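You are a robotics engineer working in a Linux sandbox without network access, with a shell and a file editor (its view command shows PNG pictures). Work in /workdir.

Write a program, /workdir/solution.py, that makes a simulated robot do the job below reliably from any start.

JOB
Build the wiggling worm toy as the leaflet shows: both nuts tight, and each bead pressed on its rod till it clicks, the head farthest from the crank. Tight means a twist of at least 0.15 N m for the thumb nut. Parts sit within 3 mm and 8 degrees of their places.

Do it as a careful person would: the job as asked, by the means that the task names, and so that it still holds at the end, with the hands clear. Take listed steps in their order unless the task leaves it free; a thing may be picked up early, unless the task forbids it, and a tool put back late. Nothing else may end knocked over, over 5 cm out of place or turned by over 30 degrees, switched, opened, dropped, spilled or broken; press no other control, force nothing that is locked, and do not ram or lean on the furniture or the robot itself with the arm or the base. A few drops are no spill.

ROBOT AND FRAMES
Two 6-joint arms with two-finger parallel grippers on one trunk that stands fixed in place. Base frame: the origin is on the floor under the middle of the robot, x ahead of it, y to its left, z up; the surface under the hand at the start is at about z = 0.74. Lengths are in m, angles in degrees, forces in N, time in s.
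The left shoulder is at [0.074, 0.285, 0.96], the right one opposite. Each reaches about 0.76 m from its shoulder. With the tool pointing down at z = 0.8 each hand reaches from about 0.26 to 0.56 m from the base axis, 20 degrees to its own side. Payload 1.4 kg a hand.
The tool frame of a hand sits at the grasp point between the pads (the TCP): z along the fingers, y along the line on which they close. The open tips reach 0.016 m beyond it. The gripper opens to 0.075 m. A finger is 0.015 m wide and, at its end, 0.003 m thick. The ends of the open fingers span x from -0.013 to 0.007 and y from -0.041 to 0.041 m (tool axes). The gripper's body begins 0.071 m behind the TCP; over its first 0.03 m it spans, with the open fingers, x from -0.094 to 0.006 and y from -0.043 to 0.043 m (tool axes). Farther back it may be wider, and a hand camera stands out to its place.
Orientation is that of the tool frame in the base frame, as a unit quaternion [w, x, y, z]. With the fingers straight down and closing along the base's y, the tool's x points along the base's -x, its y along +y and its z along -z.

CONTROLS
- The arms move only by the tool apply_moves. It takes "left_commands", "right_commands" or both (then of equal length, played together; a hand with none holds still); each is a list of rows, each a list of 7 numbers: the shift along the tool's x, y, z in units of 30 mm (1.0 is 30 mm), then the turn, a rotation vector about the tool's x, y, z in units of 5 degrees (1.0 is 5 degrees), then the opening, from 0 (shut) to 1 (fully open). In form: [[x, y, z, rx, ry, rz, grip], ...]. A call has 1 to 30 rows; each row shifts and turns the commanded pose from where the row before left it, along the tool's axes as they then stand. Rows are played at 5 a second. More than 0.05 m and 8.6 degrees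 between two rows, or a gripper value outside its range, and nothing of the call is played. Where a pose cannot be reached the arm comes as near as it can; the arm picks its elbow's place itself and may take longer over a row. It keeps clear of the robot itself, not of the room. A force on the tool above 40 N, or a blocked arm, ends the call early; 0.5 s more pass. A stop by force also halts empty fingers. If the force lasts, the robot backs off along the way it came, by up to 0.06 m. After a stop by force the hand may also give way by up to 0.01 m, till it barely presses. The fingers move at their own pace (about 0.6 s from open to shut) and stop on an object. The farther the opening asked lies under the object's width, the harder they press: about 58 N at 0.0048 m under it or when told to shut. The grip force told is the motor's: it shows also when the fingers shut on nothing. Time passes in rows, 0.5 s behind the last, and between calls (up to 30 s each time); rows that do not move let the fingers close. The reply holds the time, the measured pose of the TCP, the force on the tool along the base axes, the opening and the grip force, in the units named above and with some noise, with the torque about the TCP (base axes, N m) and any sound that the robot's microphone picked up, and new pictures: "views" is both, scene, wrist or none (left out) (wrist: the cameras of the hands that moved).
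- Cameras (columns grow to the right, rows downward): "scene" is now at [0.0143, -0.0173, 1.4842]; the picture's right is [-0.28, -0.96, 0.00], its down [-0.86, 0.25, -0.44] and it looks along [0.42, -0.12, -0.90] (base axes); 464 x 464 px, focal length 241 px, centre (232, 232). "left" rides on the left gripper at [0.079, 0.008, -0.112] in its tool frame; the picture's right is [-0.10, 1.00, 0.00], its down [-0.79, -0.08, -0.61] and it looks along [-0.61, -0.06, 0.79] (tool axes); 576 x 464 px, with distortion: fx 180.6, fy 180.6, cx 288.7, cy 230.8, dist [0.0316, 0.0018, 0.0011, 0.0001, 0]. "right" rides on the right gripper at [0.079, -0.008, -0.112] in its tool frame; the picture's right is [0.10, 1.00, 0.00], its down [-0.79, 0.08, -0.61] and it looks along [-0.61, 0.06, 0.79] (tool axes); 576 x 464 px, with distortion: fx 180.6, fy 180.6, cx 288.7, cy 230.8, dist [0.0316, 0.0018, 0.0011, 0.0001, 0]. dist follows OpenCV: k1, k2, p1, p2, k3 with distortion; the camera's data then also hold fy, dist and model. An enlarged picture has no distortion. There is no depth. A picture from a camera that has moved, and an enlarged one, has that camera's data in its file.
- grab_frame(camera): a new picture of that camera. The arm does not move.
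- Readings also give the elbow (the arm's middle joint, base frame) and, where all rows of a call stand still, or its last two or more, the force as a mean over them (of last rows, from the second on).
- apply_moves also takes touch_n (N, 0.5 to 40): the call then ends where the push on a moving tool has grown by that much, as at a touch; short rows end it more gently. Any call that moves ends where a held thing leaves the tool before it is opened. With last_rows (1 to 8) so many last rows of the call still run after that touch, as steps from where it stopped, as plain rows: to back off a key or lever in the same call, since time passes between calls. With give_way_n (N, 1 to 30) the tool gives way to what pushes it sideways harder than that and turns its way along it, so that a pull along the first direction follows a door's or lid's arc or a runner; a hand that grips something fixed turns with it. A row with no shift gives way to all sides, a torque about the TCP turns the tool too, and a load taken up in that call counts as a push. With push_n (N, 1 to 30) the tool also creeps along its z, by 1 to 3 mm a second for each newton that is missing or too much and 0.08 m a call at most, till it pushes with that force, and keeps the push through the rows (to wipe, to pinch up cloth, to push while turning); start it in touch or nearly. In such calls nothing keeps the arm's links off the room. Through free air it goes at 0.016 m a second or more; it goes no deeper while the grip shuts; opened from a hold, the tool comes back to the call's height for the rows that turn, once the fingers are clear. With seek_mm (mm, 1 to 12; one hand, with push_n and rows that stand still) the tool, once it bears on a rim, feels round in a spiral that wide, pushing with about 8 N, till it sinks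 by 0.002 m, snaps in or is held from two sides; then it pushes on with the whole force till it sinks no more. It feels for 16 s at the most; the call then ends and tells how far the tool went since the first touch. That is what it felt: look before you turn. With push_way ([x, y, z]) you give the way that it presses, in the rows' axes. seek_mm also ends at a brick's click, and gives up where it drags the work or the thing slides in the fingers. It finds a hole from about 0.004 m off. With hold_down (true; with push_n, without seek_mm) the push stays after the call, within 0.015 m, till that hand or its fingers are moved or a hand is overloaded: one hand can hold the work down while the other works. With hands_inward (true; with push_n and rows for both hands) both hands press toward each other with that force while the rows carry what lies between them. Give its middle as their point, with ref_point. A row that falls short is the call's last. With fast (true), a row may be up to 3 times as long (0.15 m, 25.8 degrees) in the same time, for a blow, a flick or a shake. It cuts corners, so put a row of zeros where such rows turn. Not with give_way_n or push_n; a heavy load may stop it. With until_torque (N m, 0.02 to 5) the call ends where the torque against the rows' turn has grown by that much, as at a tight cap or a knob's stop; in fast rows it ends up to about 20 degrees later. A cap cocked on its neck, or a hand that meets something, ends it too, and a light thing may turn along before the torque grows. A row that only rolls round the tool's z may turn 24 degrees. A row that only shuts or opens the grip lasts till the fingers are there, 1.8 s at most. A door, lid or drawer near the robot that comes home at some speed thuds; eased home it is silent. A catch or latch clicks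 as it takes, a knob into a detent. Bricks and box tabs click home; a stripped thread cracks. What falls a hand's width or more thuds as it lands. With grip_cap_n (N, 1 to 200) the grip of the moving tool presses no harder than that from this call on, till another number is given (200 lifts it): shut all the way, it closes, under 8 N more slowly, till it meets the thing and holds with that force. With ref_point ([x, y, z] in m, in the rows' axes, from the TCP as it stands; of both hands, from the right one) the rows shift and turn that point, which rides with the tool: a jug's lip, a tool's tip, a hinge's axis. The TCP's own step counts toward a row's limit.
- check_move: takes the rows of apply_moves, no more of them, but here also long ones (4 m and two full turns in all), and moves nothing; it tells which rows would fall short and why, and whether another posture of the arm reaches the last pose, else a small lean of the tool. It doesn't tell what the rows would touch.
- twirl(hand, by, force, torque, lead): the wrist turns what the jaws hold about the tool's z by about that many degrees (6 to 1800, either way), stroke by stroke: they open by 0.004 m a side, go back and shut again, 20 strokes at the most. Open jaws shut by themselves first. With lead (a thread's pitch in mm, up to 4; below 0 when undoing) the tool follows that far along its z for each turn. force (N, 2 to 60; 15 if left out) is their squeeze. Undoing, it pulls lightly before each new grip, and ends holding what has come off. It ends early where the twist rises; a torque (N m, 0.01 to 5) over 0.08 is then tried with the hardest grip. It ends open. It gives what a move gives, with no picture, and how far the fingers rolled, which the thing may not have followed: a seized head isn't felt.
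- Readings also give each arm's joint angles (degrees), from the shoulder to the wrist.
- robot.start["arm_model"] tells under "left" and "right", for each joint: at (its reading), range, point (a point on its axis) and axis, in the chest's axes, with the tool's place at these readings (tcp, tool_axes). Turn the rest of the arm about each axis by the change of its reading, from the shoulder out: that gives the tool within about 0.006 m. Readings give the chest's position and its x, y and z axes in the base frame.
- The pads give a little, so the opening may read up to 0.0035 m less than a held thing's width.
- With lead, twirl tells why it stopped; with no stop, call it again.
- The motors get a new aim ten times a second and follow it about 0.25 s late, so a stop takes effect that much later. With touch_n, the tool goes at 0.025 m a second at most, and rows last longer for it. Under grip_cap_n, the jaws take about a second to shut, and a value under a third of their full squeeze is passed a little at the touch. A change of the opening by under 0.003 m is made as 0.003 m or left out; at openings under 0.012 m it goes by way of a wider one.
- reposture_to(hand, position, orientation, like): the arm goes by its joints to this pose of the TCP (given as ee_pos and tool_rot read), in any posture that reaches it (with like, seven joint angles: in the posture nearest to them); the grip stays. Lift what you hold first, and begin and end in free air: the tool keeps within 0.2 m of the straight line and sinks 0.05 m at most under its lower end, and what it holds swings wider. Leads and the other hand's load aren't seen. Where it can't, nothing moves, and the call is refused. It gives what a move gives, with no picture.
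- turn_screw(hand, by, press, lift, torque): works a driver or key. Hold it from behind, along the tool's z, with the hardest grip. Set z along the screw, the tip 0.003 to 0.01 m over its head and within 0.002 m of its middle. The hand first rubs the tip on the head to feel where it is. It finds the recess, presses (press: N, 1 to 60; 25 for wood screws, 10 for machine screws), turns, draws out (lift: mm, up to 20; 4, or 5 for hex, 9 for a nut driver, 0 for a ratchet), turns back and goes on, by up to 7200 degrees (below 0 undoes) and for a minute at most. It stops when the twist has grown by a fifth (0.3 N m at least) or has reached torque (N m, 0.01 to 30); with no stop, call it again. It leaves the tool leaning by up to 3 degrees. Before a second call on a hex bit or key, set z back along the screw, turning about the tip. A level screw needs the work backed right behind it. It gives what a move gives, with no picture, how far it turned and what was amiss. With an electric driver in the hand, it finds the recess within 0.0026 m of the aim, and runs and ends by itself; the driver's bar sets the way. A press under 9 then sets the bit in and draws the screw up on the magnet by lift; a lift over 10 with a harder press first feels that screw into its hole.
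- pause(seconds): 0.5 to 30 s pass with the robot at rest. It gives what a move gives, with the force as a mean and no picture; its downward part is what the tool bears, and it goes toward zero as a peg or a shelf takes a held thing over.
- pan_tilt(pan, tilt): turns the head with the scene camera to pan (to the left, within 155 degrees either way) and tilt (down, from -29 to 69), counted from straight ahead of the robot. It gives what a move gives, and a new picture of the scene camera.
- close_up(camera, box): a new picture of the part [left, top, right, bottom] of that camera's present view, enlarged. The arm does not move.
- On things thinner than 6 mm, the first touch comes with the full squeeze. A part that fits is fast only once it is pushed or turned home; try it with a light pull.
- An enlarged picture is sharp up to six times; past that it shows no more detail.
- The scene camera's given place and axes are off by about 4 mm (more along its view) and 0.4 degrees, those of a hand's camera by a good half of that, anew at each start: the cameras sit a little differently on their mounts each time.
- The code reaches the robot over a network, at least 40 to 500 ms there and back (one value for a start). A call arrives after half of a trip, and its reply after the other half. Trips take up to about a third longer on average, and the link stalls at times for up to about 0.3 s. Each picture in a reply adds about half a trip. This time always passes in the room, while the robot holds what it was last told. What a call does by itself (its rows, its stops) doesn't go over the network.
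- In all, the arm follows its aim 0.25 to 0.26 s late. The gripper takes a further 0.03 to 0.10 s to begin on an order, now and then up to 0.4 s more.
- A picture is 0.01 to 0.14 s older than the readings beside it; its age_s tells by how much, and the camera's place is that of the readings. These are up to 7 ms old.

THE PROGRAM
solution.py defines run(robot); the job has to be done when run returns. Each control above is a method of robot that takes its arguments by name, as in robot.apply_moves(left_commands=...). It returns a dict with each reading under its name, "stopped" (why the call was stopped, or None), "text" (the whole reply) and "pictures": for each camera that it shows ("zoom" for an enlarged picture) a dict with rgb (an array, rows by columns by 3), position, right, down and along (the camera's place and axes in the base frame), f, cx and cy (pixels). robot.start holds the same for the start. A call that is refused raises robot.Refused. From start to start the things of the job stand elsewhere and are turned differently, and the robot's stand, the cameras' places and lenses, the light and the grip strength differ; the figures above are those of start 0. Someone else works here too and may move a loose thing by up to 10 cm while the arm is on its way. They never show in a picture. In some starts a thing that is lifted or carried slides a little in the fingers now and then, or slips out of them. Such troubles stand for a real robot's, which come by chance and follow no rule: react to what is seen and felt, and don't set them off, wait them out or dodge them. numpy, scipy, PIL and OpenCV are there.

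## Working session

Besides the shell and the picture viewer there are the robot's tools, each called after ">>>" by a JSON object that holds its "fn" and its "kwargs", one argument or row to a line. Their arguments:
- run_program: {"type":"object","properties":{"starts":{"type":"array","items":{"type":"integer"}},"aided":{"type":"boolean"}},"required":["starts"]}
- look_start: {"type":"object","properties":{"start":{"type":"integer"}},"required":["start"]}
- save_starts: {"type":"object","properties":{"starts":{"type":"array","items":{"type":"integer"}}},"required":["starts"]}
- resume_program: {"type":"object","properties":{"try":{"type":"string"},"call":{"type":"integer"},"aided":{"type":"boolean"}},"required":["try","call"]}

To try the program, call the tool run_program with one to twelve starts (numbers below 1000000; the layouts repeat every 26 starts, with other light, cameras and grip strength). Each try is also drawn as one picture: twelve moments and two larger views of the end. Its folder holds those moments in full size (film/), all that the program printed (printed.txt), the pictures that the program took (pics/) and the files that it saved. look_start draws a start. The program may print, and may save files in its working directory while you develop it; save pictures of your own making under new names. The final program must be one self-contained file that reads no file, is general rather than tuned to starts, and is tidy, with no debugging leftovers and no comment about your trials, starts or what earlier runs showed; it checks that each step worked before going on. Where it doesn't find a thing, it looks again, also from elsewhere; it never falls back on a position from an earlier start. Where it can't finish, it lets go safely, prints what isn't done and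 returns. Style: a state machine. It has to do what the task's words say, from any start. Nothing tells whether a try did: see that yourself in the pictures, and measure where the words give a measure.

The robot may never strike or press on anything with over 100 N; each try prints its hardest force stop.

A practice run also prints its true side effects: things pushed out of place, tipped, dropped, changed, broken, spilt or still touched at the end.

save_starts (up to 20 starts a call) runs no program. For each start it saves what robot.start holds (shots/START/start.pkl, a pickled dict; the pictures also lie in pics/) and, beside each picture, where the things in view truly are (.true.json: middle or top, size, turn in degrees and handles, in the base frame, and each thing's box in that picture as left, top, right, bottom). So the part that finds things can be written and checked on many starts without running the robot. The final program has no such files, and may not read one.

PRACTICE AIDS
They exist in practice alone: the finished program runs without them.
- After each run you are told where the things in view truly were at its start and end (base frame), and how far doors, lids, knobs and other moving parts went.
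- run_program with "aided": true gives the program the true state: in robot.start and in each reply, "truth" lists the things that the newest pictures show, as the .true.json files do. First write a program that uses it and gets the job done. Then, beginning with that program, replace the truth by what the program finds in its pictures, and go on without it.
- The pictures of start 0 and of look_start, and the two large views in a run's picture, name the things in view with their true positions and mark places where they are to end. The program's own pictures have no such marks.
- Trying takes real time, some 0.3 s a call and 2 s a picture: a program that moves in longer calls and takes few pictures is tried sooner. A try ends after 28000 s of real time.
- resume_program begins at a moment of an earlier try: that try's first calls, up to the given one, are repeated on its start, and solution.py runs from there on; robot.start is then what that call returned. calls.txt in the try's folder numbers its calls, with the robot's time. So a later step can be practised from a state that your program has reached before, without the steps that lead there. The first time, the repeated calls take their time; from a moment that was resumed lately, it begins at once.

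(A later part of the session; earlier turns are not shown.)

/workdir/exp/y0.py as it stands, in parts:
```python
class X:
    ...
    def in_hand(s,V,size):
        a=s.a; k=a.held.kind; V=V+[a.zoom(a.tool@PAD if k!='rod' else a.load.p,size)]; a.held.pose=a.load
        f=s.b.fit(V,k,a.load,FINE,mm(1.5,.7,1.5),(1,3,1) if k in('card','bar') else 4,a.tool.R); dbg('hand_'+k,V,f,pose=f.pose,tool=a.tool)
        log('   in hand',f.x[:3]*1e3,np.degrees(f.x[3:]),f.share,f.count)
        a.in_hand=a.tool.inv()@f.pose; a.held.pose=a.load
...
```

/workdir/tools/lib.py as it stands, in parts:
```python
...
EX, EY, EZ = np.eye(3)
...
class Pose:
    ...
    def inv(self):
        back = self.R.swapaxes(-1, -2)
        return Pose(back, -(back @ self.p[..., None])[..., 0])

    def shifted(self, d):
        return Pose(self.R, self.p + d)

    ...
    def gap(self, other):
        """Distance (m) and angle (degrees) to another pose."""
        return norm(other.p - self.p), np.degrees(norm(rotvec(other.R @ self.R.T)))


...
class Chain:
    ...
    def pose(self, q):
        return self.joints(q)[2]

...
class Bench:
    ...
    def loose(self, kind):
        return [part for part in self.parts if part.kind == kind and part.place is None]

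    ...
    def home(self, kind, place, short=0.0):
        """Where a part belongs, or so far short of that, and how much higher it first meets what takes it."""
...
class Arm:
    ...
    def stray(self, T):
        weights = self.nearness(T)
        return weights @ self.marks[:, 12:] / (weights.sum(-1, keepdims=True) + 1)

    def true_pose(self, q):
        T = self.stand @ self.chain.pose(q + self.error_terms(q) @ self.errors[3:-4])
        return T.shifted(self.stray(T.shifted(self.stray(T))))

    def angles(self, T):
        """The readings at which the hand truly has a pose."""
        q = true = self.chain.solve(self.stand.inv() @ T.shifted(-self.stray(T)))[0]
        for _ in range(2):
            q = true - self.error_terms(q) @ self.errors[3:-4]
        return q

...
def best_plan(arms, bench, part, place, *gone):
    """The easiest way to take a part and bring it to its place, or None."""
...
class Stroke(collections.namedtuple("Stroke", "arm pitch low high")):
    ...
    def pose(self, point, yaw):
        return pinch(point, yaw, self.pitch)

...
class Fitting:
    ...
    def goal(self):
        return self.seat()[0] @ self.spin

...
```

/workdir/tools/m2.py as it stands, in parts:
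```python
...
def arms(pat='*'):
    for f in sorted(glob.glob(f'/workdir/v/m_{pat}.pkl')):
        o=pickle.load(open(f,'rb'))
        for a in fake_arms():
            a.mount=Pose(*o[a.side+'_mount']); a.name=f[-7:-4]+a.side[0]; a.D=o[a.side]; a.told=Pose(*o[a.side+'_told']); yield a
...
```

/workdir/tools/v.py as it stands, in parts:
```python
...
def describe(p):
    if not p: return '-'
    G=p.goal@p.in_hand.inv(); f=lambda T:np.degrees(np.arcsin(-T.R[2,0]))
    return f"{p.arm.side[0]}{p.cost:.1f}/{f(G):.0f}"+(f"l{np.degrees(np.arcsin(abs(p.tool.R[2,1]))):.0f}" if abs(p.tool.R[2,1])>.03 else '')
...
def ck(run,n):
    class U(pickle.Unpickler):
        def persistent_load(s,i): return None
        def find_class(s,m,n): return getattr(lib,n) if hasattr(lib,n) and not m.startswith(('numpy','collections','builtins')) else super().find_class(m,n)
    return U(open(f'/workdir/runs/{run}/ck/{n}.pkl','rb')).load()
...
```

```bash
cd /workdir && cat src/view.py; cat tools/show.py tools/v.py
```

```text
# ---------------------------------------------------------------- pictures
MAT_Z, TABLE_Z, GRID = 0.749, 0.740, 0.05
WARM_WHITE = vec(1.07, 1, 0.93)  # the tint that grey things are given, whatever a camera's colour cast


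class View:
    """An enlarged (pinhole) picture and its camera's pose: x right, y down, z along the view."""

    def __init__(self, picture, gain=1.0):
        self.rgb = np.clip(np.asarray(picture["rgb"]) * gain + 0.5, 0, 255).astype(np.uint8)
        self.h, self.w = self.rgb.shape[:2]
        self.f = float(picture["f"])
        self.c = vec(picture["cx"], picture["cy"]) - 0.5
        u, _, vt = np.linalg.svd(np.array([picture[k] for k in ("right", "down", "along")]).T)
        self.told = Pose(u @ vt, picture["position"])
        self.pose = self.told
        self.img = cv2.GaussianBlur(self.rgb.astype(np.float32), (0, 0), 0.7)
        self.hue, self.sat, self.val = cv2.split(cv2.cvtColor(self.img / 255, cv2.COLOR_RGB2HSV))
        self.blocked = np.zeros((self.h, self.w), np.float32)

    def project(self, X):
        c = (np.asarray(X, float) - self.pose.p) @ self.pose.R
        return self.f * c[..., :2] / np.maximum(c[..., 2:], 1e-4) + self.c

    def rays(self, uv):
        xy = (np.asarray(uv, float) - self.c) / self.f
        d = np.concatenate([xy, np.ones_like(xy[..., :1])], -1) @ self.pose.R.T
        return d / np.linalg.norm(d, axis=-1, keepdims=True)

    def on_level(self, uv, z):
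        d = self.rays(uv)
        return self.pose.p + d * (z - self.pose.p[2]) / np.minimum(d[..., 2:], -1e-3)

    def scale(self, X):
        """Pixels per metre at a point."""
        return self.f / np.maximum((np.asarray(X) - self.pose.p) @ self.pose.R[:, 2], 1e-3)

    def inside(self, uv, margin=2.0):
        uv = np.asarray(uv)
        return np.all((uv >= margin) & (uv <= vec(self.w, self.h) - 1 - margin), -1)

    def sample(self, uv, image=None):
        image = self.img if image is None else image
        uv = np.clip(uv, 0, vec(self.w, self.h) - 1.001)
        i = uv.astype(int)
        x, y, fx, fy = i[..., 0], i[..., 1], (uv - i)[..., 0], (uv - i)[..., 1]
        if image.ndim == 3:
            fx, fy = fx[..., None], fy[..., None]
        return ((image[y, x] * (1 - fx) + image[y, x + 1] * fx) * (1 - fy)
                + (image[y + 1, x] * (1 - fx) + image[y + 1, x + 1] * fx) * fy)

    def plan(self, centre, half, step, image=None):
        """The picture laid out on a level plane: rows run along -x, columns along -y."""
        a, b = (np.arange(h, -h, -step) for h in half)
        X = np.stack(np.broadcast_arrays(a[:, None], b[None, :], 0.0), -1) + centre
        uv = self.project(X)
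        return self.sample(uv, image), self.inside(uv), X

    def block(self, points):
        """Marks what a convex piece of the robot with these corners hides."""
        hull = cv2.convexHull(np.clip(self.project(points), -2e4, 2e4).round().astype(np.int32))
        cv2.fillConvexPoly(self.blocked, hull, 1.0)
        cv2.polylines(self.blocked, [hull], True, 1.0, 7)

    def mat_mask(self):
        return (self.hue > 118) & (self.hue < 185) & (self.sat > 0.16) & (self.sat < 0.62) & (self.val > 0.1)


class Camera:
    def __init__(self, robot, name):
        picture = robot.start["pictures"][name]
        self.robot, self.name, self.first = robot, name, View(picture)
        grey = self.first.img[(self.first.val > 0.15) & (self.first.val < 0.92) & ~self.first.mat_mask()] + 0.1
        self.gain = WARM_WHITE / np.median(grey / grey[:, 1:2], 0)

    def view(self, way, focal):
        """An enlarged picture with about this focal length, round a direction in the camera's axes."""
        size = vec(self.first.w, self.first.h)
        half = size / 2 * np.clip(self.first.f / focal, 1 / 6, 0.98)
        middle = self.first.c + self.first.f * way[:2] / max(way[2], 0.2 * norm(way))
        middle = np.clip(middle, half + 1, size - half - 1)
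        box = [round(float(x), 2) for x in (*(middle - half), *(middle + half))]
        return View(self.robot.close_up(camera=self.name, box=box)["pictures"]["zoom"], self.gain)


def shrink(mask, n):
    return cv2.erode(mask.astype(np.uint8), cv2.getStructuringElement(cv2.MORPH_ELLIPSE, (2 * n + 1,) * 2)) > 0


def grow(mask, n):
    return ~shrink(~mask, n)


def grid_points(view):
    """Points on the mat's printed lines: places, normals (pixels) and how much ink they hold."""
    ok = shrink(grow(shrink(view.mat_mask(), 1), 3), 7)
    grey = np.log(view.img[..., 0] + view.img[..., 1] + view.img[..., 2] + 10)
    g = cv2.GaussianBlur(grey, (0, 0), 1.1)
    gx, gy = (cv2.Sobel(g, -1, *k, scale=0.125) for k in ((1, 0), (0, 1)))
    xx, yy, xy = (cv2.Sobel(g, -1, *k, scale=0.25) for k in ((2, 0), (0, 2), (1, 1)))
    curve = np.hypot((xx - yy) / 2, xy) - (xx + yy) / 2
    a, b = (cv2.GaussianBlur(t, (0, 0), 2.5) for t in (2 * gx * gy, gx * gx - gy * gy))
    power = cv2.GaussianBlur(gx * gx + gy * gy, (0, 0), 2.5)
    theta = np.arctan2(a, b) / 2
    nx, ny = np.cos(theta), np.sin(theta)
    t = (gx * nx + gy * ny) / np.maximum(curve, 1e-6)
    ok &= (np.abs(t) < 0.6) & (curve > 0.012) & (np.hypot(a, b) > 0.6 * power)
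    ok[:4], ok[-4:], ok[:, :4], ok[:, -4:] = False, False, False, False
    v, u = np.nonzero(ok)
    n = np.stack([nx[v, u], ny[v, u]], 1).astype(float)
    uv = np.stack([u, v], 1) + t[v, u, None] * n
    ink = view.sample(uv, g) - np.maximum(view.sample(uv + 3.5 * n, g), view.sample(uv - 3.5 * n, g))
    keep = np.nonzero(ink > max(0.045, 0.45 * np.percentile(ink, 90)))[0] if len(ink) else []
    keep = keep[::1 + len(keep) // 2500]
    return uv[keep], n[keep], ink[keep]


def tukey(r, limit):
    return np.clip(1 - (r / limit) ** 2, 0, None) ** 2


def fit_grid(views, mat, guess, spread=0.02, twist=8.0):
    """Pose of a camera from the mat's grid in its views, near a guess that is good to spread (m) and
    twist (degrees). Gives the pose and its information matrix (shift, turn), or None."""
    rays, planes, focal = [], [], []
    for view in views:
        uv, n, _ = grid_points(view)
        d = np.c_[(uv - view.c) / view.f, np.ones(len(uv))]
        rays.append(d)
        planes.append(np.c_[n, -np.sum(n * d[:, :2], 1)])
        focal.append(np.full(len(uv), view.f))
    rays, planes, focal = np.vstack(rays), np.vstack(planes), np.concatenate(focal)
    start = mat.inv() @ guess
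    R, p = start.R, start.p.copy()
    low = (rays @ R[2]) / np.linalg.norm(rays, axis=1) < -0.35
    rays, planes, focal = rays[low], planes[low], focal[low]
    if len(rays) < 80:
        return None
    planes = planes / np.linalg.norm(planes, axis=1, keepdims=True)
    index = np.arange(len(rays))
    for limit in (0.25, 0.18, 0.12, 0.08, 0.06, 0.05):
        n = planes @ R.T
        along = np.argmin(np.abs(n[:, :2]), 1)
        r, J = n[index, along], np.cross(n, np.eye(3)[along])
        if twist < 1.5:
            break
        w = tukey(r, limit) / 0.1 ** 2
        hold = np.radians(twist) ** -2
        R = rot(-np.linalg.solve(J.T @ (J * w[:, None]) + hold * np.eye(3),
                                 J.T @ (w * r) + hold * rotvec(R @ start.R.T))) @ R
    keep = np.abs(r) < 0.08
    rays, across, focal = rays[keep], 1 - along[keep], focal[keep]
    if min(np.sum(across == 0), np.sum(across == 1)) < 25:
        return None
    index = np.arange(len(rays))
    d = rays @ R.T
    slope = -d[index, across] / d[:, 2]
    bins, found = 50, []
    offsets = wrap(-(np.arange(bins) + 0.5) * GRID / bins, GRID)
    kernel = np.fft.rfft(np.exp(-0.5 * (wrap(np.arange(bins), bins) / 1.2) ** 2))
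    for dz in np.arange(-spread * 1.5, spread * 1.5 + 1e-9, min(p[2] / 150, spread / 2)):
        shift, score = vec(0, 0, dz), 0.0
        for k in (0, 1):
            phase = (p[k] + (p[2] + dz) * slope[across == k]) % GRID
            votes = np.fft.irfft(np.fft.rfft(np.histogram(phase, bins, (0, GRID))[0]) * kernel, bins)
            votes *= np.exp(-0.1 * (offsets / spread) ** 2)
            shift[k], score = offsets[np.argmax(votes)], score + votes.max()
        found.append((score * np.exp(-0.03 * (dz / spread) ** 2), shift))
    p = p + max(found, key=lambda f: f[0])[1]
    hold = np.diag([spread ** -2] * 3 + [np.radians(twist) ** -2] * 3)
    line = np.eye(3)[1 - across]
    for limit in (10, 7, 5, 3.5, 2.5, 1.5, 1.2, 1.0):
        d = rays @ R.T
        to = np.tile(-p, (len(d), 1))
        to[index, across] += GRID * np.round((p[across] - p[2] * d[index, across] / d[:, 2]) / GRID)
        n = np.cross(to, line)
        gain = focal / np.linalg.norm((n @ R)[:, :2], axis=1)
        r = gain * np.sum(n * d, 1)
        J = gain[:, None] * np.c_[-np.cross(line, d), np.cross(d, n)]
        w = tukey(r, limit)
        info = J.T @ (J * w[:, None])
        step = -np.linalg.solve(info + hold, J.T @ (w * r) + hold @ np.r_[p - start.p, rotvec(R @ start.R.T)])
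        p, R = p + step[:3], rot(step[3:]) @ R
    good = np.abs(r) < 0.8
    fit_grid.last = (len(r), good.mean(), np.std(r[good]), np.sum(good & (across == 0)), np.sum(good & (across == 1)))  # DEV
    if good.mean() < 0.82 or min(np.sum(good & (across == 0)), np.sum(good & (across == 1))) < 25:
        return None
    return mat @ Pose(R, p), info
"""show.py run pattern... : montage of dbg views with fit marks"""
import sys,glob,pickle,cv2,numpy as np
sys.path.insert(0,'/workdir/tools')
from d import mont
args=sys.argv[1:]; opt={a.split('=')[0]:float(a.split('=')[1]) for a in args if '=' in a}; args=[a for a in args if '=' not in a]
ims=[];labels=[]
for pat in args[1:]:
    for f in sorted(glob.glob(f'/workdir/runs/{args[0]}/dbg/*{pat}*.pkl')):
        V,extra=pickle.load(open(f,'rb'))
        if 'v' in opt: V=[V[int(opt['v'])]]
        for v in V:
            im=cv2.imdecode(v['jpg'],1)[...,::-1].copy()
            if v['marks'] is not None and opt.get('m',1):
                for p,g in zip(*v['marks']): cv2.circle(im,(int(p[0]*8),int(p[1]*8)),9,(0,255,255) if g else (255,0,255),-1,cv2.LINE_AA,3)
            if v['pts'] is not None and opt.get('m',1):
                c=(np.array(v['pts'])-v['p'])@v['R']; uv=v['f']*c[:,:2]/np.maximum(c[:,2:],1e-3)+v['c']
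                for p in np.clip(uv,-1e4,1e4): cv2.circle(im,(int(p[0]*8),int(p[1]*8)),9,(255,255,255),-1,cv2.LINE_AA,3)
            ims.append(im[::-1,::-1] if im.shape[1]>500 else im); labels.append(f.split('/')[-3][-7:]+' '+f.split('/')[-1][:-4])
n=int(opt.get('n',12)); k=int(opt.get('k',0))
print(len(ims)); mont(ims[k:k+n],int(opt.get('c',3)),opt.get('s',.85),labels=labels[k:k+n])
import sys,glob,pickle
sys.path.insert(0,'/workdir/tools')
from lib import *
from d import mont,draw
def views(run,pat):
    f=sorted(glob.glob(f'/workdir/runs/{run}/dbg/*{pat}*.pkl'))[0]
    V,extra=pickle.load(open(f,'rb')); out=[]
    for v in V:
        im=cv2.imdecode(v['jpg'],1)[...,::-1].copy()
        w=View(dict(rgb=im,f=v['f'],cx=v['c'][0]+.5,cy=v['c'][1]+.5,right=v['R'][:,0],down=v['R'][:,1],along=v['R'][:,2],position=v['p']))
        w.blocked=np.unpackbits(v['blocked'])[:w.h*w.w].reshape(w.h,w.w).astype(np.float32); out.append(w)
    return out,{k:Pose(*v) if isinstance(v,tuple) else v for k,v in extra.items()}
from d import load
import json
SITES=pickle.load(open('/workdir/tools/sites.pkl','rb'))
def survey(s):
    out=[]
    for d in load(f'007_start{s}'):
        if d['tag'] in('finger',''): continue
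        v=View(d); v.pose=Pose(*d['pose']); v.tag=d['tag']; out.append(v)
    return out
def truth(s):
    T={}
    for f in glob.glob(f'/workdir/shots/{s}/pics/*.true.json'):
        J=json.load(open(f)); J=J if isinstance(J,list) else J.get('things',J)
        for t in J: T[t['name'],tuple(t['centre'])]=t
    return list(T.values())
def fake_arms():
    A=[]
    for side in('left','right'):
        a=Arm.__new__(Arm); a.side=side; a.chain=Chain(side); a.errors=np.zeros(23); a.marks=np.empty((0,15)); a.q=vec(0,10,100,60,90,0); a.mount=Pose(None,(.079,0,-.112)); A.append(a)
    return A
def describe(p):
    if not p: return '-'
    G=p.goal@p.in_hand.inv(); f=lambda T:np.degrees(np.arcsin(-T.R[2,0]))
    return f"{p.arm.side[0]}{p.cost:.1f}/{f(G):.0f}"+(f"l{np.degrees(np.arcsin(abs(p.tool.R[2,1]))):.0f}" if abs(p.tool.R[2,1])>.03 else '')
import lib
def ck(run,n):
    class U(pickle.Unpickler):
        def persistent_load(s,i): return None
        def find_class(s,m,n): return getattr(lib,n) if hasattr(lib,n) and not m.startswith(('numpy','collections','builtins')) else super().find_class(m,n)
    return U(open(f'/workdir/runs/{run}/ck/{n}.pkl','rb')).load()
import os
def allviews(run,pat):
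    out=[]
    for f in sorted(glob.glob(f'/workdir/runs/{run}/dbg/*{pat}*.pkl')):
        V,e=views(run,os.path.basename(f)[:-4]); V[0].c0=e['pose'].p; V[0].toy=e['toy']; out.append(V[0])
    return out
def bench_at(run,n):
    c=[int(os.path.basename(f)[:-4]) for f in glob.glob(f'/workdir/runs/{run}/ck/*.pkl')]
    return ck(run,max(k for k in c if k<=n)).bench
Bench.leeway=0.0
```

```bash
cd /workdir && python3 tools/show.py 043_start209 0154_fitted 0161_fitted 0174_fitted c=3 s=.85
```

```text
9
```

View /workdir/v/a.png

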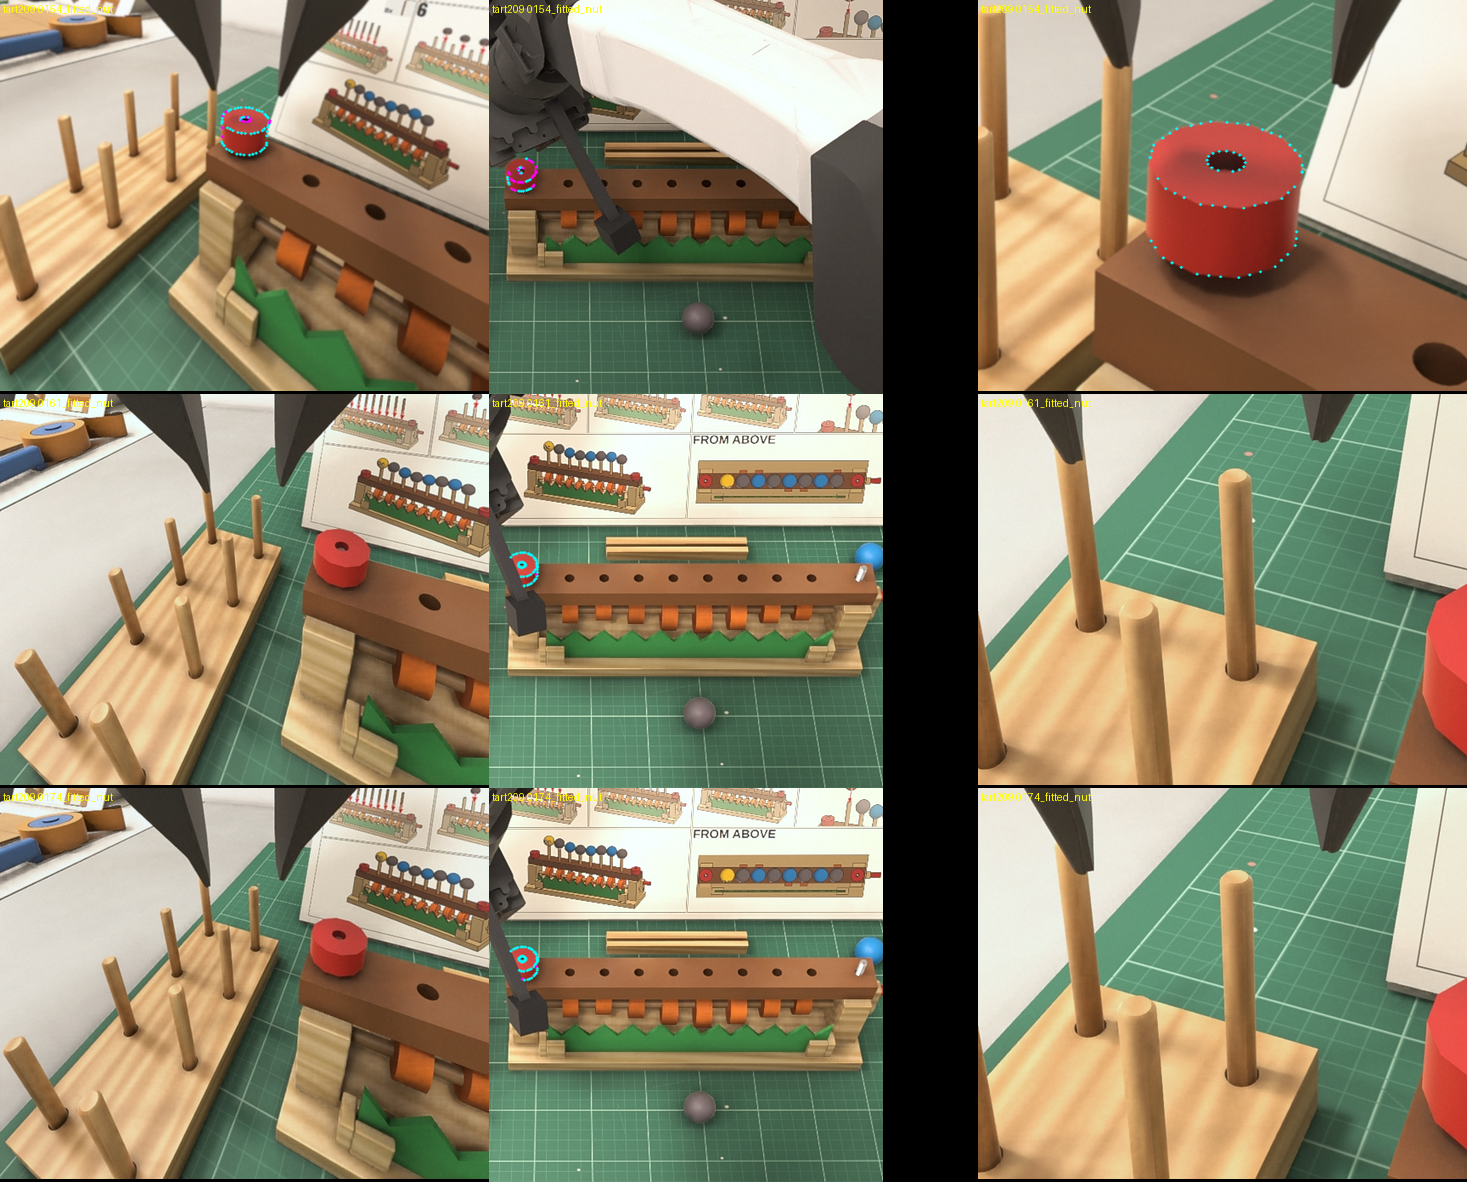

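```bash
cd /workdir && python3 tools/show.py 043_start157 0763_ 0773_ 0779_ 0800_ c=4 s=.7; sed -n 770,780p runs/043_start157/calls.txt | cut -c1-400; tools/lg 043_start157 XXX 170 | grep "look left" | head -12
```

```text
8
770 1193.1 s apply_moves
771 1194.9 s apply_moves
772 1195.2 s close_up
773 1195.7 s close_up
774 1197.7 s apply_moves
775 1202.6 s apply_moves
776 1204.9 s apply_moves
777 1209.5 s apply_moves
778 1209.8 s close_up
779 1210.3 s close_up
780 1211.8 s apply_moves
[16 23] look left [-2.42 15.4 -6.1] [2.37 5.7 1.42] [1393. 1. 0.18 422. 971.]
[18 27] look left [-1.11 1.71 -2.88] [-0.04 0.3 -0.45] [1370. 1. 0.19 514. 856.]
[20 32] look left [-13.91 -5.79 1.18] [0.38 0.35 -0.95] [1155. 1. 0.06 672. 483.]
[161 227] look left [3.07 3.78 -0.99] [0.11 0.06 0.25] [300. 1. 0.05 54. 246.]
[164 231] look left [0.89 -1.24 1.85] [0.16 0.15 0.09] [426. 1. 0.08 83. 343.]
[170 241] look left [0.16 0.37 0.01] [0.27 -0.23 -0.02] [1954. 1. 0.22 897. 1057.]
[181 272] look left [0.44 1.02 -0.11] [0.16 0.07 0.18] [374. 1. 0.09 57. 317.]
[186 281] look left [-0.5 -0.03 0.44] [0.09 -0.14 -0.15] [1923. 1. 0.22 880. 1043.]
[197 315] look left [0.5 1.27 -0.36] [0.13 0.08 0.2] [383. 1. 0.08 57. 325.]
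[202 324] look left [0.44 -0.77 0.17] [0.08 -0.14 -0.18] [1935. 1. 0.23 881. 1054.]
[213 356] look left [0.28 0.64 -0.5] [0.07 0.06 0.2] [384. 1. 0.08 58. 325.]
[218 365] look left [-0.49 -0.12 -0.09] [0.03 -0.12 -0.2] [1971. 1. 0.22 930. 1041.]
```

View /workdir/v/a.png

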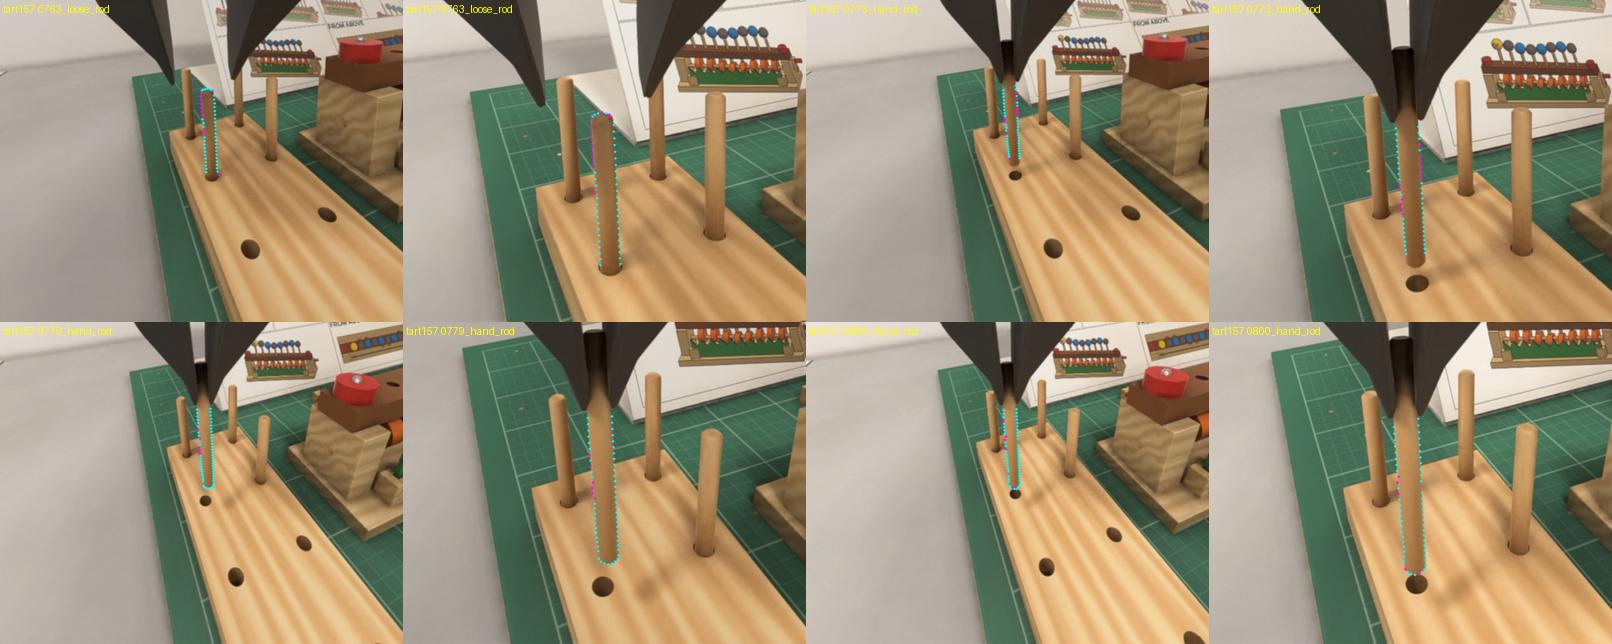

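```bash
cd /workdir && cat src/kin.py src/plan.py
```

```text
import collections
import enum
import itertools

import cv2
import numpy as np
from scipy.spatial.transform import Rotation

# ---------------------------------------------------------------- geometry
EX, EY, EZ = np.eye(3)
DOWN = np.diag([-1.0, 1.0, -1.0])


def vec(*a):
    return np.array(a, float)


def norm(v):
    return float(np.linalg.norm(v))


def unit(v):
    return np.asarray(v, float) / max(norm(v), 1e-12)


def rot(v):
    """Rotation matrix of a rotation vector in radians, or an array of them."""
    return cv2.Rodrigues(np.array(v, float))[0] if np.ndim(v) == 1 else Rotation.from_rotvec(v).as_matrix()


def turn(axis, degrees):
    return rot(np.multiply.outer(np.radians(degrees), unit(axis)))


def rotvec(R):
    return Rotation.from_matrix(R).as_rotvec()


def angle(a, b):
    return float(np.degrees(np.arccos(np.clip(unit(a) @ unit(b), -1, 1))))


def swing(a, b):
    """The shortest rotation that takes direction a to direction b."""
    n = np.cross(unit(a), unit(b))
    return turn(n, angle(a, b)) if norm(n) > 1e-9 else np.eye(3)


def wrap(degrees, period=360.0):
    return (degrees + period / 2) % period - period / 2


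class Pose:
    """A rigid transform, or an array of them."""

    def __init__(self, R=None, p=(0, 0, 0)):
        self.R = np.eye(3) if R is None else np.array(R, float)
        self.p = np.array(p, float)

    def __matmul__(self, other):
        if isinstance(other, Pose):
            R = self.R @ other.R
            return Pose(1.5 * R - 0.5 * R @ R.swapaxes(-1, -2) @ R, (self.R @ other.p[..., None])[..., 0] + self.p)
        other = np.asarray(other, float)
        return other @ self.R.swapaxes(-1, -2) + (self.p if other.ndim == 1 else self.p[..., None, :])

    def __getitem__(self, index):
        return Pose(self.R[index], self.p[index])

    def inv(self):
        back = self.R.swapaxes(-1, -2)
        return Pose(back, -(back @ self.p[..., None])[..., 0])

    def shifted(self, d):
        return Pose(self.R, self.p + d)

    def turned(self, R, about=None):
        about = self.p if about is None else about
        return Pose(R @ self.R, about + (R @ (self.p - about)[..., None])[..., 0])

    def towards(self, other, s):
        return Pose(rot(s * rotvec(other.R @ self.R.T)) @ self.R, self.p + s * (other.p - self.p))

    def gap(self, other):
        """Distance (m) and angle (degrees) to another pose."""
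        return norm(other.p - self.p), np.degrees(norm(rotvec(other.R @ self.R.T)))


def stacked(poses):
    poses = list(poses)
    return Pose(np.reshape([pose.R for pose in poses], (-1, 3, 3)), np.reshape([pose.p for pose in poses], (-1, 3)))


def heading(pose):
    """By how many degrees a pose is turned about the vertical."""
    return float(np.degrees(np.arctan2(pose.R[1, 0], pose.R[0, 0])))


def tool_axes(yaw, pitch, lean=0.0):
    """Fingers down, pitched about the closing line, leaned across it, then turned about the vertical."""
    return turn(EZ, yaw) @ turn(EX, lean) @ turn(EY, -pitch) @ DOWN


def combinations(*choices):
    return np.reshape(np.meshgrid(*choices), (len(choices), -1))


# ---------------------------------------------------------------- kinematics
class Chain:
    """One arm's joints; angles are in degrees, without the robot's idle third reading."""
    UPPER, FORE, DROP, OUT, MOTOR = 0.264, vec(0.245, 0, 0.060), 0.074, 0.020, 0.068
    TOOL = vec(0.044, 0, 0.1663)
    LOW = vec(-148, -20, 24, -88, 2, -118)
    HIGH = vec(173, 118, 175, 88, 178, 118)
    ZERO = vec(0, 0, 90, 90, 90, 0)

    def __init__(self, side):
        self.sign = -1.0 if side == "left" else 1.0
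        self.base = vec(0.06, -0.3 * self.sign, 0.96)
        self.axes = [self.sign * EZ, EY, EY, EY, -self.sign * EX, -self.sign * EZ]
        self.links = [self.OUT * EX, self.UPPER * EZ, self.FORE, -self.DROP * EZ, 0 * EZ, DOWN @ self.TOOL]

    def joints(self, q):
        """Points and axes of the joints, and the tool's pose."""
        R, p, points, axes = np.eye(3), self.base + 0 * q[..., :3], [], []
        for axis, link, a in zip(self.axes, self.links, np.radians(q - self.ZERO).T):
            R = R @ rot(a[..., None] * axis)
            points.append(p)
            axes.append(R @ axis)
            p = p + R @ link
        return np.stack(points, -2), np.stack(axes, -2), Pose(R @ DOWN, p)

    def pose(self, q):
        return self.joints(q)[2]

    def jacobian(self, q):
        points, axes, tool = self.joints(q)
        return np.vstack([np.cross(axes, tool.p - points).T, axes.T])

    def solve(self, T):
        """Joint angles for a pose, and by how much (m) the arm is short of full stretch."""
        x, y, z = (T.p - T.R @ self.TOOL - self.base).T
        a1 = np.arctan2(y, x)
        hand = (T.R @ DOWN).T
        ahead, left = (np.cos(a) * hand[:, 0] + np.sin(a) * hand[:, 1] for a in (a1, a1 + np.pi / 2))
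        pitch = np.arctan2(ahead[2], hand[2, 2])
        a5, a6 = -np.arcsin(np.clip(left[2], -1, 1)), np.arctan2(left[0], left[1])
        r, z = np.hypot(x, y) - self.OUT + self.DROP * np.sin(pitch), z + self.DROP * np.cos(pitch)
        d, fore = np.hypot(r, z), norm(self.FORE)
        bend = np.arccos(np.clip((d * d - self.UPPER ** 2 - fore ** 2) / (2 * self.UPPER * fore), -1, 1))
        a2 = np.arctan2(r, z) - np.arctan2(fore * np.sin(bend), self.UPPER + fore * np.cos(bend))
        a3 = bend - np.arctan2(self.FORE[0], self.FORE[2])
        s = self.sign
        return np.degrees([s * a1, a2, a3, pitch - a2 - a3, -s * a5, -s * a6]).T + self.ZERO, self.UPPER + fore - d

    def forearm(self, q):
        """Balls (x, y, z, radius) that fill the lower half of the forearm and the motor that stands out of the wrist."""
        a1, a2, a3, a4 = np.radians(q - self.ZERO).T[:4]
        elbow = self.OUT + 1j * self.UPPER * np.exp(-1j * a2)
        fore = complex(*self.FORE[::2]) * np.exp(-1j * (a2 + a3))
        motor = complex(self.MOTOR, -self.DROP) * np.exp(-1j * (a2 + a3 + a4))
        spots = elbow + np.array([0.6 * fore, 0.8 * fore, fore, fore + 0.5 * motor, fore + motor])
        balls = [spots.real * np.cos(a1), self.sign * spots.real * np.sin(a1), spots.imag, 0 * spots.imag]
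        return np.transpose(balls) + np.r_[self.base, 0.042]


# ---------------------------------------------------------------- choosing a grip
Grips = collections.namedtuple("Grips", "tools in_hand width costs")
Plan = collections.namedtuple("Plan", "arm tool in_hand width goal is_home cost")
ROUND = [turn(EZ, a) for a in range(0, 360, 15)]
LIFT = 0.032
STRADDLE, CRADLE = 0.02, mm(0.75, 0, 25.8)  # opening of fingertips that press on a bead, and its middle in the tool's axes
STAND_OFF = {"card": 0.012, "bar": 0.012, "nut": 0.012, "rod": 0.012, **{kind: 0.022 for kind in BEADS}}


def holds(part):
    """Where a part may be pinched, in its own axes: thickness, and a list of (point, closing line, cost)."""
    up = part.pose.R[2]
    if part.kind == "card":
        return 0.003, [(vec(0, k * TOOTH, 0.026), s * EX, 0.4 * abs(k)) for k in range(-3, 4) for s in (1, -1)]
    if part.kind == "bar":
        way = EX if abs(up[2]) > abs(up[0]) else EZ
        return 2 * BAR_HALF @ way, [(0.015 * k * EY, s * way, 0.5 * abs(k)) for k in range(-2, 3) for s in (1, -1)]
    if part.kind == "nut":
        return 0.025, [(0 * EZ, R[:, 0], 0.0) for R in ROUND[1::2]]
    if part.kind == "rod" and abs(up[2]) > 0.9:
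        return 2 * ROD_R, [(0.025 * np.sign(up[2]) * EZ, R[:, 0], 0.0) for R in ROUND]
    if part.kind == "rod":
        return 2 * ROD_R, [(z * EZ, s * unit(np.cross(up, EZ)), 0.0) for z in mm(20, -20) for s in (1, -1)]
    ways = [(part.pose.R.T @ R @ turn(EY, lean)[:, 0], abs(lean) / 15) for R in ROUND for lean in (0, 10, -10, 20, -20)]
    return 2 * BEAD_R, [(0 * EZ, way, cost + abs(way[2])) for way, cost in ways if abs(way[2]) < 0.65]


def leaned(part, point, lean):
    """The pose that a part takes between pads that lean, the point at which they then hold it, and the cost.
    Leaned beyond its play the card has to ride up in its holder, and is pinched low and near its end for that."""
    beyond, slant = max(abs(lean) - CARD_PLAY, 0), angle(part.pose.R[:, 0], EZ) - 90 if part.kind == "card" else 0
    pose = Pose().turned(turn(EY, lean - slant), mm(0, 0, 5)).shifted(beyond * mm(-0.55 * np.sign(lean), 0, 0.55))
    cost = (abs(lean) - 0.6 * beyond) / 5 + min(beyond, 5) * (1.2 - 12 * abs(point[1]))
    return part.pose @ pose, point - beyond * mm(0, 0, 0.9), cost


def grips(bench, part):
    """All poses of a hand that take a part; the fingertips stay just off the mat."""
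    width, places = holds(part)
    pitches = np.arange(-32, 70, 2 if part.kind == "nut" else 6)
    pitched = stacked(Pose(turn(EY, -pitch)) @ Pose(None, -PAD) for pitch in pitches)
    leans = {"card": range(-22, 23, 2), "bar": (0, 6, -6)}.get(part.kind, (0,))
    level, gripped, costs = [], [], []
    for (upright, way, cost), lean in itertools.product(places, leans):
        pose, point, lean_cost = leaned(part, upright, lean)
        y = pose.R @ way
        if abs(y[2]) < 0.6:
            level.append(Pose(hanging(y), pose @ point))
            gripped.append(pose)
            costs.append(cost + lean_cost)
    i, k = np.indices((len(level), len(pitches))).reshape(2, -1)
    tools = stacked(level)[i] @ pitched[k]
    tips = tools @ [(x, s * (width / 2 + 0.005), z) for x, _, z in FINGER_FACE for s in (1, -1)]
    rise = np.max(bench.floor_under(tips, -0.003) - tips[..., 2] + 0.0015, 1, initial=0)
    tools, keep = tools.shifted(np.outer(rise, EZ)), rise < 0.0065
    costs = np.array(costs)[i] + ((pitches[k] - 22) / 35) ** 2
    for R in part.bad_grips:
        costs += 2 * np.exp(-4 * np.sum((tools.R - R) ** 2, (1, 2)))
    return Grips(tools[keep], (tools.inv() @ stacked(gripped)[i])[keep], width, costs[keep])


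def easiest(arm, room, tools, costs, width, rise, to_beat=np.inf):
    """Cost and index of the easiest of many poses of a hand, each of which has a cost of its own."""
    bounds, best = costs + (arm.strain(tools) + arm.strain(backed(tools, rise))) / 2, (to_beat, None)
    order = np.argsort(bounds)
    for first in range(0, len(order), 300):
        some = order[first:first + 300]
        if bounds[some[0]] >= best[0]:
            break
        totals = costs[some] + arm.effort(room, tools[some], width, rise)
        if totals.min() < best[0]:
            best = totals.min(), some[np.argmin(totals)]
    return best


def last_bit(kind, in_hand):
    """How far short of its seat a part is let go. A card that is held low slides the rest of the way down its slots."""
    return np.clip(0.025 - (in_hand.inv() @ PAD)[..., 2], 0, 0.0125) * (kind == "card")


def best_way_home(arm, room, bench, part, place, options, to_beat=np.inf):
    """The easiest pair of a grip and a pose in which a part is right at its place, or None."""
    home, entry = bench.home(part.kind, place)
    spins = ROUND[:1] if part.kind in ("card", "bar") else ROUND
    if part.kind in ("nut", "rod", "bar") and part.pose.R[2, 2] < 0.6:
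        spins = spins + [R @ DOWN for R in spins]
    goals = home @ stacked(map(Pose, spins))
    i, k = np.nonzero(np.isfinite(options.costs[:, None] + np.zeros(len(spins))))
    tools = (goals[k] @ options.in_hand.inv()[i]).shifted(np.outer(last_bit(part.kind, options.in_hand)[i], EZ))
    costs = options.costs[i] + (tools.R[:, 2, 1] / 0.25) ** 2 + 10 * np.maximum(tools.R[:, 2, 2] + 0.45, 0)
    cost, n = easiest(arm, room, tools, costs, options.width + 0.003, entry + STAND_OFF[part.kind], to_beat)
    if n is None:
        return None
    return Plan(arm, options.tools[i[n]], options.in_hand[i[n]], options.width, goals[k[n]], True, cost)


def arm_grips(arm, room, bench, part, options):
    """The grips with what they cost an arm, which has to get to them and to see the part before it takes it."""
    costs = options.costs + arm.effort(room, options.tools, options.width + 0.012, LIFT)
    live = np.isfinite(costs)
    eyes = backed(options.tools[live], LIFT) @ arm.mount.p
    costs[live] += 4 * bench.hidden_share(part.pose @ BULK[part.kind][0], eyes, part)
    return options._replace(costs=costs)


def best_plan(arms, bench, part, place, *gone):
    """The easiest way to take a part and bring it to its place, or None."""
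    room, options, best = bench.room(part, *gone), grips(bench, part), None
    for arm in arms:
        to_beat = best.cost if best else np.inf
        taking = arm_grips(arm, room, bench, part, options)
        best = best_way_home(arm, room, bench, part, place, taking, to_beat) or best
    return best


def pinch(point, yaw, pitch, pad=PAD):
    """Pose of a hand whose pads are at a point."""
    return Pose(tool_axes(yaw, pitch), point) @ Pose(None, -pad)


class Stroke(collections.namedtuple("Stroke", "arm pitch low high")):
    """The yaws between which an arm can turn something about the vertical."""

    def pose(self, point, yaw):
        return pinch(point, yaw, self.pitch)

    def sweep(self, point, start, end, shift=0 * EZ, **options):
        """Turns the hand about a point from one yaw to another, and shifts it on the way."""
        parts = np.linspace(0, 1, int(abs(end - start) / 8.1) + 2)[1:]
        poses = self.pose(point, start + parts * (end - start)).shifted(np.outer(parts, shift))
        return self.arm.follow(self.arm.angles(poses), free=False, **options)

    def swing_back(self, point, start):
        """Brings open fingers back to the upper end, lifted so that their tips catch on nothing."""
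        lifted = self.pose(point + 0.004 * EZ, np.linspace(start, self.high, int((self.high - start) / 8.1) + 2))
        self.arm.follow(self.arm.angles(stacked([*lifted, self.pose(point, self.high)])))


def best_stroke(arms, room, point, width, span):
    """How to turn something at a point about the vertical, by a span (degrees) at a time if there is room."""
    yaws, best = np.arange(-270, 271, 10), (np.inf, None)
    for arm, pitch in itertools.product(arms, range(4, 65, 6)):
        efforts = arm.effort(room, pinch(point, yaws, pitch), width, LIFT)
        for n in range(2, int(span / 10) + 3):
            worst = np.lib.stride_tricks.sliding_window_view(efforts, n + 1).max(1)
            cost, i = worst.min() + ((pitch - 22) / 35) ** 2 + max(span - 10 * n, 0) / 15, np.argmin(worst)
            if cost < best[0]:
                best = cost, Stroke(arm, pitch, yaws[i], yaws[i + n])
    return best[1]


def best_pose(arms, room, tools, costs, width, rise):
    """The arm and the pose, out of many with their costs, that is easiest to get to; or two Nones."""
    best = (np.inf, None, None)
    for arm in arms:
        swings = np.linalg.norm(tools.R - arm.tool.R, axis=(1, 2))
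        way = 3 * np.linalg.norm(tools.p - arm.tool.p, axis=1) + 0.4 * swings
        cost, n = easiest(arm, room, tools, costs + way, width, rise, best[0])
        best = best if n is None else (cost, arm, tools[n])
    return best[1:]


def all_round(point, best_pitch, pad=PAD):
    """Poses of a hand from all sides of a point, and costs for their being steeper or flatter than is best."""
    yaws, pitches = combinations(range(0, 360, 15), range(-14, 65, 6))
    return pinch(point, yaws, pitches, pad), ((pitches - best_pitch) / 25) ** 2


def presses(point):
    """Poses of a hand whose fingertips' ends lie level on a bead at a point, like two rails, and their costs."""
    yaws, pitches, leans = combinations(range(0, 360, 15), (-3, 0, 3, 6), range(-32, 33, 4))
    return Pose(tool_axes(yaws, pitches, leans), point) @ Pose(None, -CRADLE), (pitches / 4) ** 2 + (leans / 18) ** 2


def bead_grips(point):
    """Poses of a hand that pinches a bead at a point from above, and their costs."""
    yaws, pitches, leans = combinations(range(0, 360, 10), range(10, 47, 6), range(-30, 31, 6))
    return Pose(tool_axes(yaws, pitches, leans), point) @ Pose(None, -PAD), ((pitches - 26) / 20) ** 2 + (leans / 18) ** 2


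def free_spots(bench, part):
    """Free spots of the mat for a round part's middle."""
    spots = bench.site @ stacked(Pose(None, mm(x, y, 0)) for x in range(-155, 86, 60) for y in range(-290, 161, 50))
    berth = np.vstack([np.c_[ring(0.012 * EZ, EZ, r, 12)[:, :3], [0.01] * 12] for r in (0.012, 0.032)])
    free = bench.room(part).clearance(moved_balls(spots, berth)) > 0.001
    return spots.p[free] + (NUT_HALF if part.kind == "nut" else BEAD_FLAT) * EZ


def nearest_rest(arm, bench, R):
    """The easiest pose in which to lay a held round part on a free spot, tilted as R is; or None."""
    goals = stacked(Pose(spin @ R, point) for point in free_spots(bench, arm.held) for spin in ROUND)
    tool = best_pose([arm], bench.room(arm.held), goals @ arm.in_hand.inv(), 0.0, arm.width + 0.012, LIFT)[1]
    return tool and tool @ arm.in_hand


def best_rest(arms, bench, part, place):
    """The easiest way to move a round part to a spot from where it is handy for its place, or None.
    A bead that can't be stood up in one go is left on its side, where the hand has room to tip it further."""
    room, options, best = bench.room(part), grips(bench, part), None
    points, tipped = free_spots(bench, part), angle(part.pose.R[:, 2], EZ)
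    plans = [best_plan(arms, bench, Part(part.kind, Pose(None, point)), place, part) for point in points]
    points, onward = np.repeat(points, len(ROUND), 0), np.repeat([plan.cost if plan else 10 for plan in plans], len(ROUND))
    stable = vec(*(tilt for tilt in BEAD_RESTS if tilt <= max(tipped - 20, 0)))

    def at_spots(pitch):
        R = np.resize(ROUND, (len(points), 3, 3)) @ tool_axes(0, pitch)
        return Pose(R, np.maximum(points, (-9, -9, MAT_Z + 0.011))) @ Pose(None, -PAD)

    for arm in arms:
        taking, costs, width = arm_grips(arm, room, bench, part, options).costs, onward, options.width + 0.012
        if tipped > 100:
            costs = np.minimum(sum(arm.effort(room, at_spots(pitch), width, LIFT) for pitch in (-26, 44)), 10)
        for pitch in range(-32, 57, 4):
            cost, n = easiest(arm, room, at_spots(pitch), costs, width, LIFT)
            if n is None:
                continue
            R = at_spots(pitch).R[n] @ options.in_hand.R
            tilts = np.degrees(np.arccos(np.clip(R[:, 2, 2:], -1, 1)))
            totals = cost + taking + np.min(((tilts - stable) / 7) ** 2 + stable / 8, 1)
            i = np.argmin(totals)
            if totals[i] < (best.cost if best else np.inf):
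                goal = Pose(R[i], points[n] + 0.001 * (tilts[i] > 5) * EZ)
                best = Plan(arm, options.tools[i], options.in_hand[i], options.width, goal, False, totals[i])
    return best
```

```bash
cd /workdir/tools && cat > e1.py <<'EOF'
from v import *
j=ck('043_start157',757)
arm=j.arms[0]; b=j.bench
print(arm.errors*np.r_[[1e3]*3,[1]*17,[1e3]*3])
for m in arm.marks: print(m[:3]*100, m[12:]*1e3)
plans={p:best_plan(j.arms,b,p,3) for p in b.loose('rod')}
part,plan=min(plans.items(),key=lambda x:x[1].cost)
print(describe(plan))
T=plan.goal.shifted((b.home('rod',3)[1]+.012)*EZ)@plan.in_hand.inv()
q=arm.angles(T); print(T.p,q,arm.true_pose(q).gap(T),arm.stray(T)*1e3, arm.chain.pose(q).p)
EOF
python3 e1.py; ls ../runs/043_start157/film; tail -5 ../runs/043_start157/log.txt
```

```text
[ 2.    0.17 -0.03 -0.01  0.   -0.   -0.03 -0.03 -0.01 -0.16  0.54 -0.16  6.03 -1.    1.12  0.04  0.04  0.04  0.26 -0.33 17.94  2.81 -1.39]
[429.12  74.42 937.36] [ 0.27 -0.15  0.14]
[426.32 -77.25 889.92] [ 0.7   0.28 -0.4 ]
[463.01 -50.84 907.4 ] [-4.73 -1.71  0.44]
[503.61  46.05 859.05] [-3.06 -1.21  1.04]
[500.7   38.05 861.51] [3.35 0.04 0.86]
[500.45  44.81 889.09] [ 2.    0.17 -0.03]
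l0.8/40
[ 0.5  -0.09  0.93] [42.39 42.71 62.6  28.05 88.68 -3.57] (1.0051338510365862e-07, 1.526964271822521e-05) [-1.3  -0.52  0.07] [ 0.5  -0.1   0.95]
00_0s.png
01_56s.png
02_103s.png
03_169s.png
04_275s.png
05_428s.png
06_700s.png
07_875s.png
08_1077s.png
09_1324s.png
10_1630s.png
11_1904s.png
[1237 1892]    miss [ 2.46 -0.66  5.79] entry 22.0
[1238 1894] TROUBLE Hindered("the part can't be set down")
[1238 1894] RECOVER 
[1238 1894] GIVE_UP 
[1242 1904] END [('rod', 3), ('rod', 2), ('rod', 1), ('rod', 0), ('grey', 1), ('grey', 3), ('grey', 5), ('grey', 7), ('blue', 2), ('blue', 4), ('blue', 6), ('head', 0)] cpu 52.75
```

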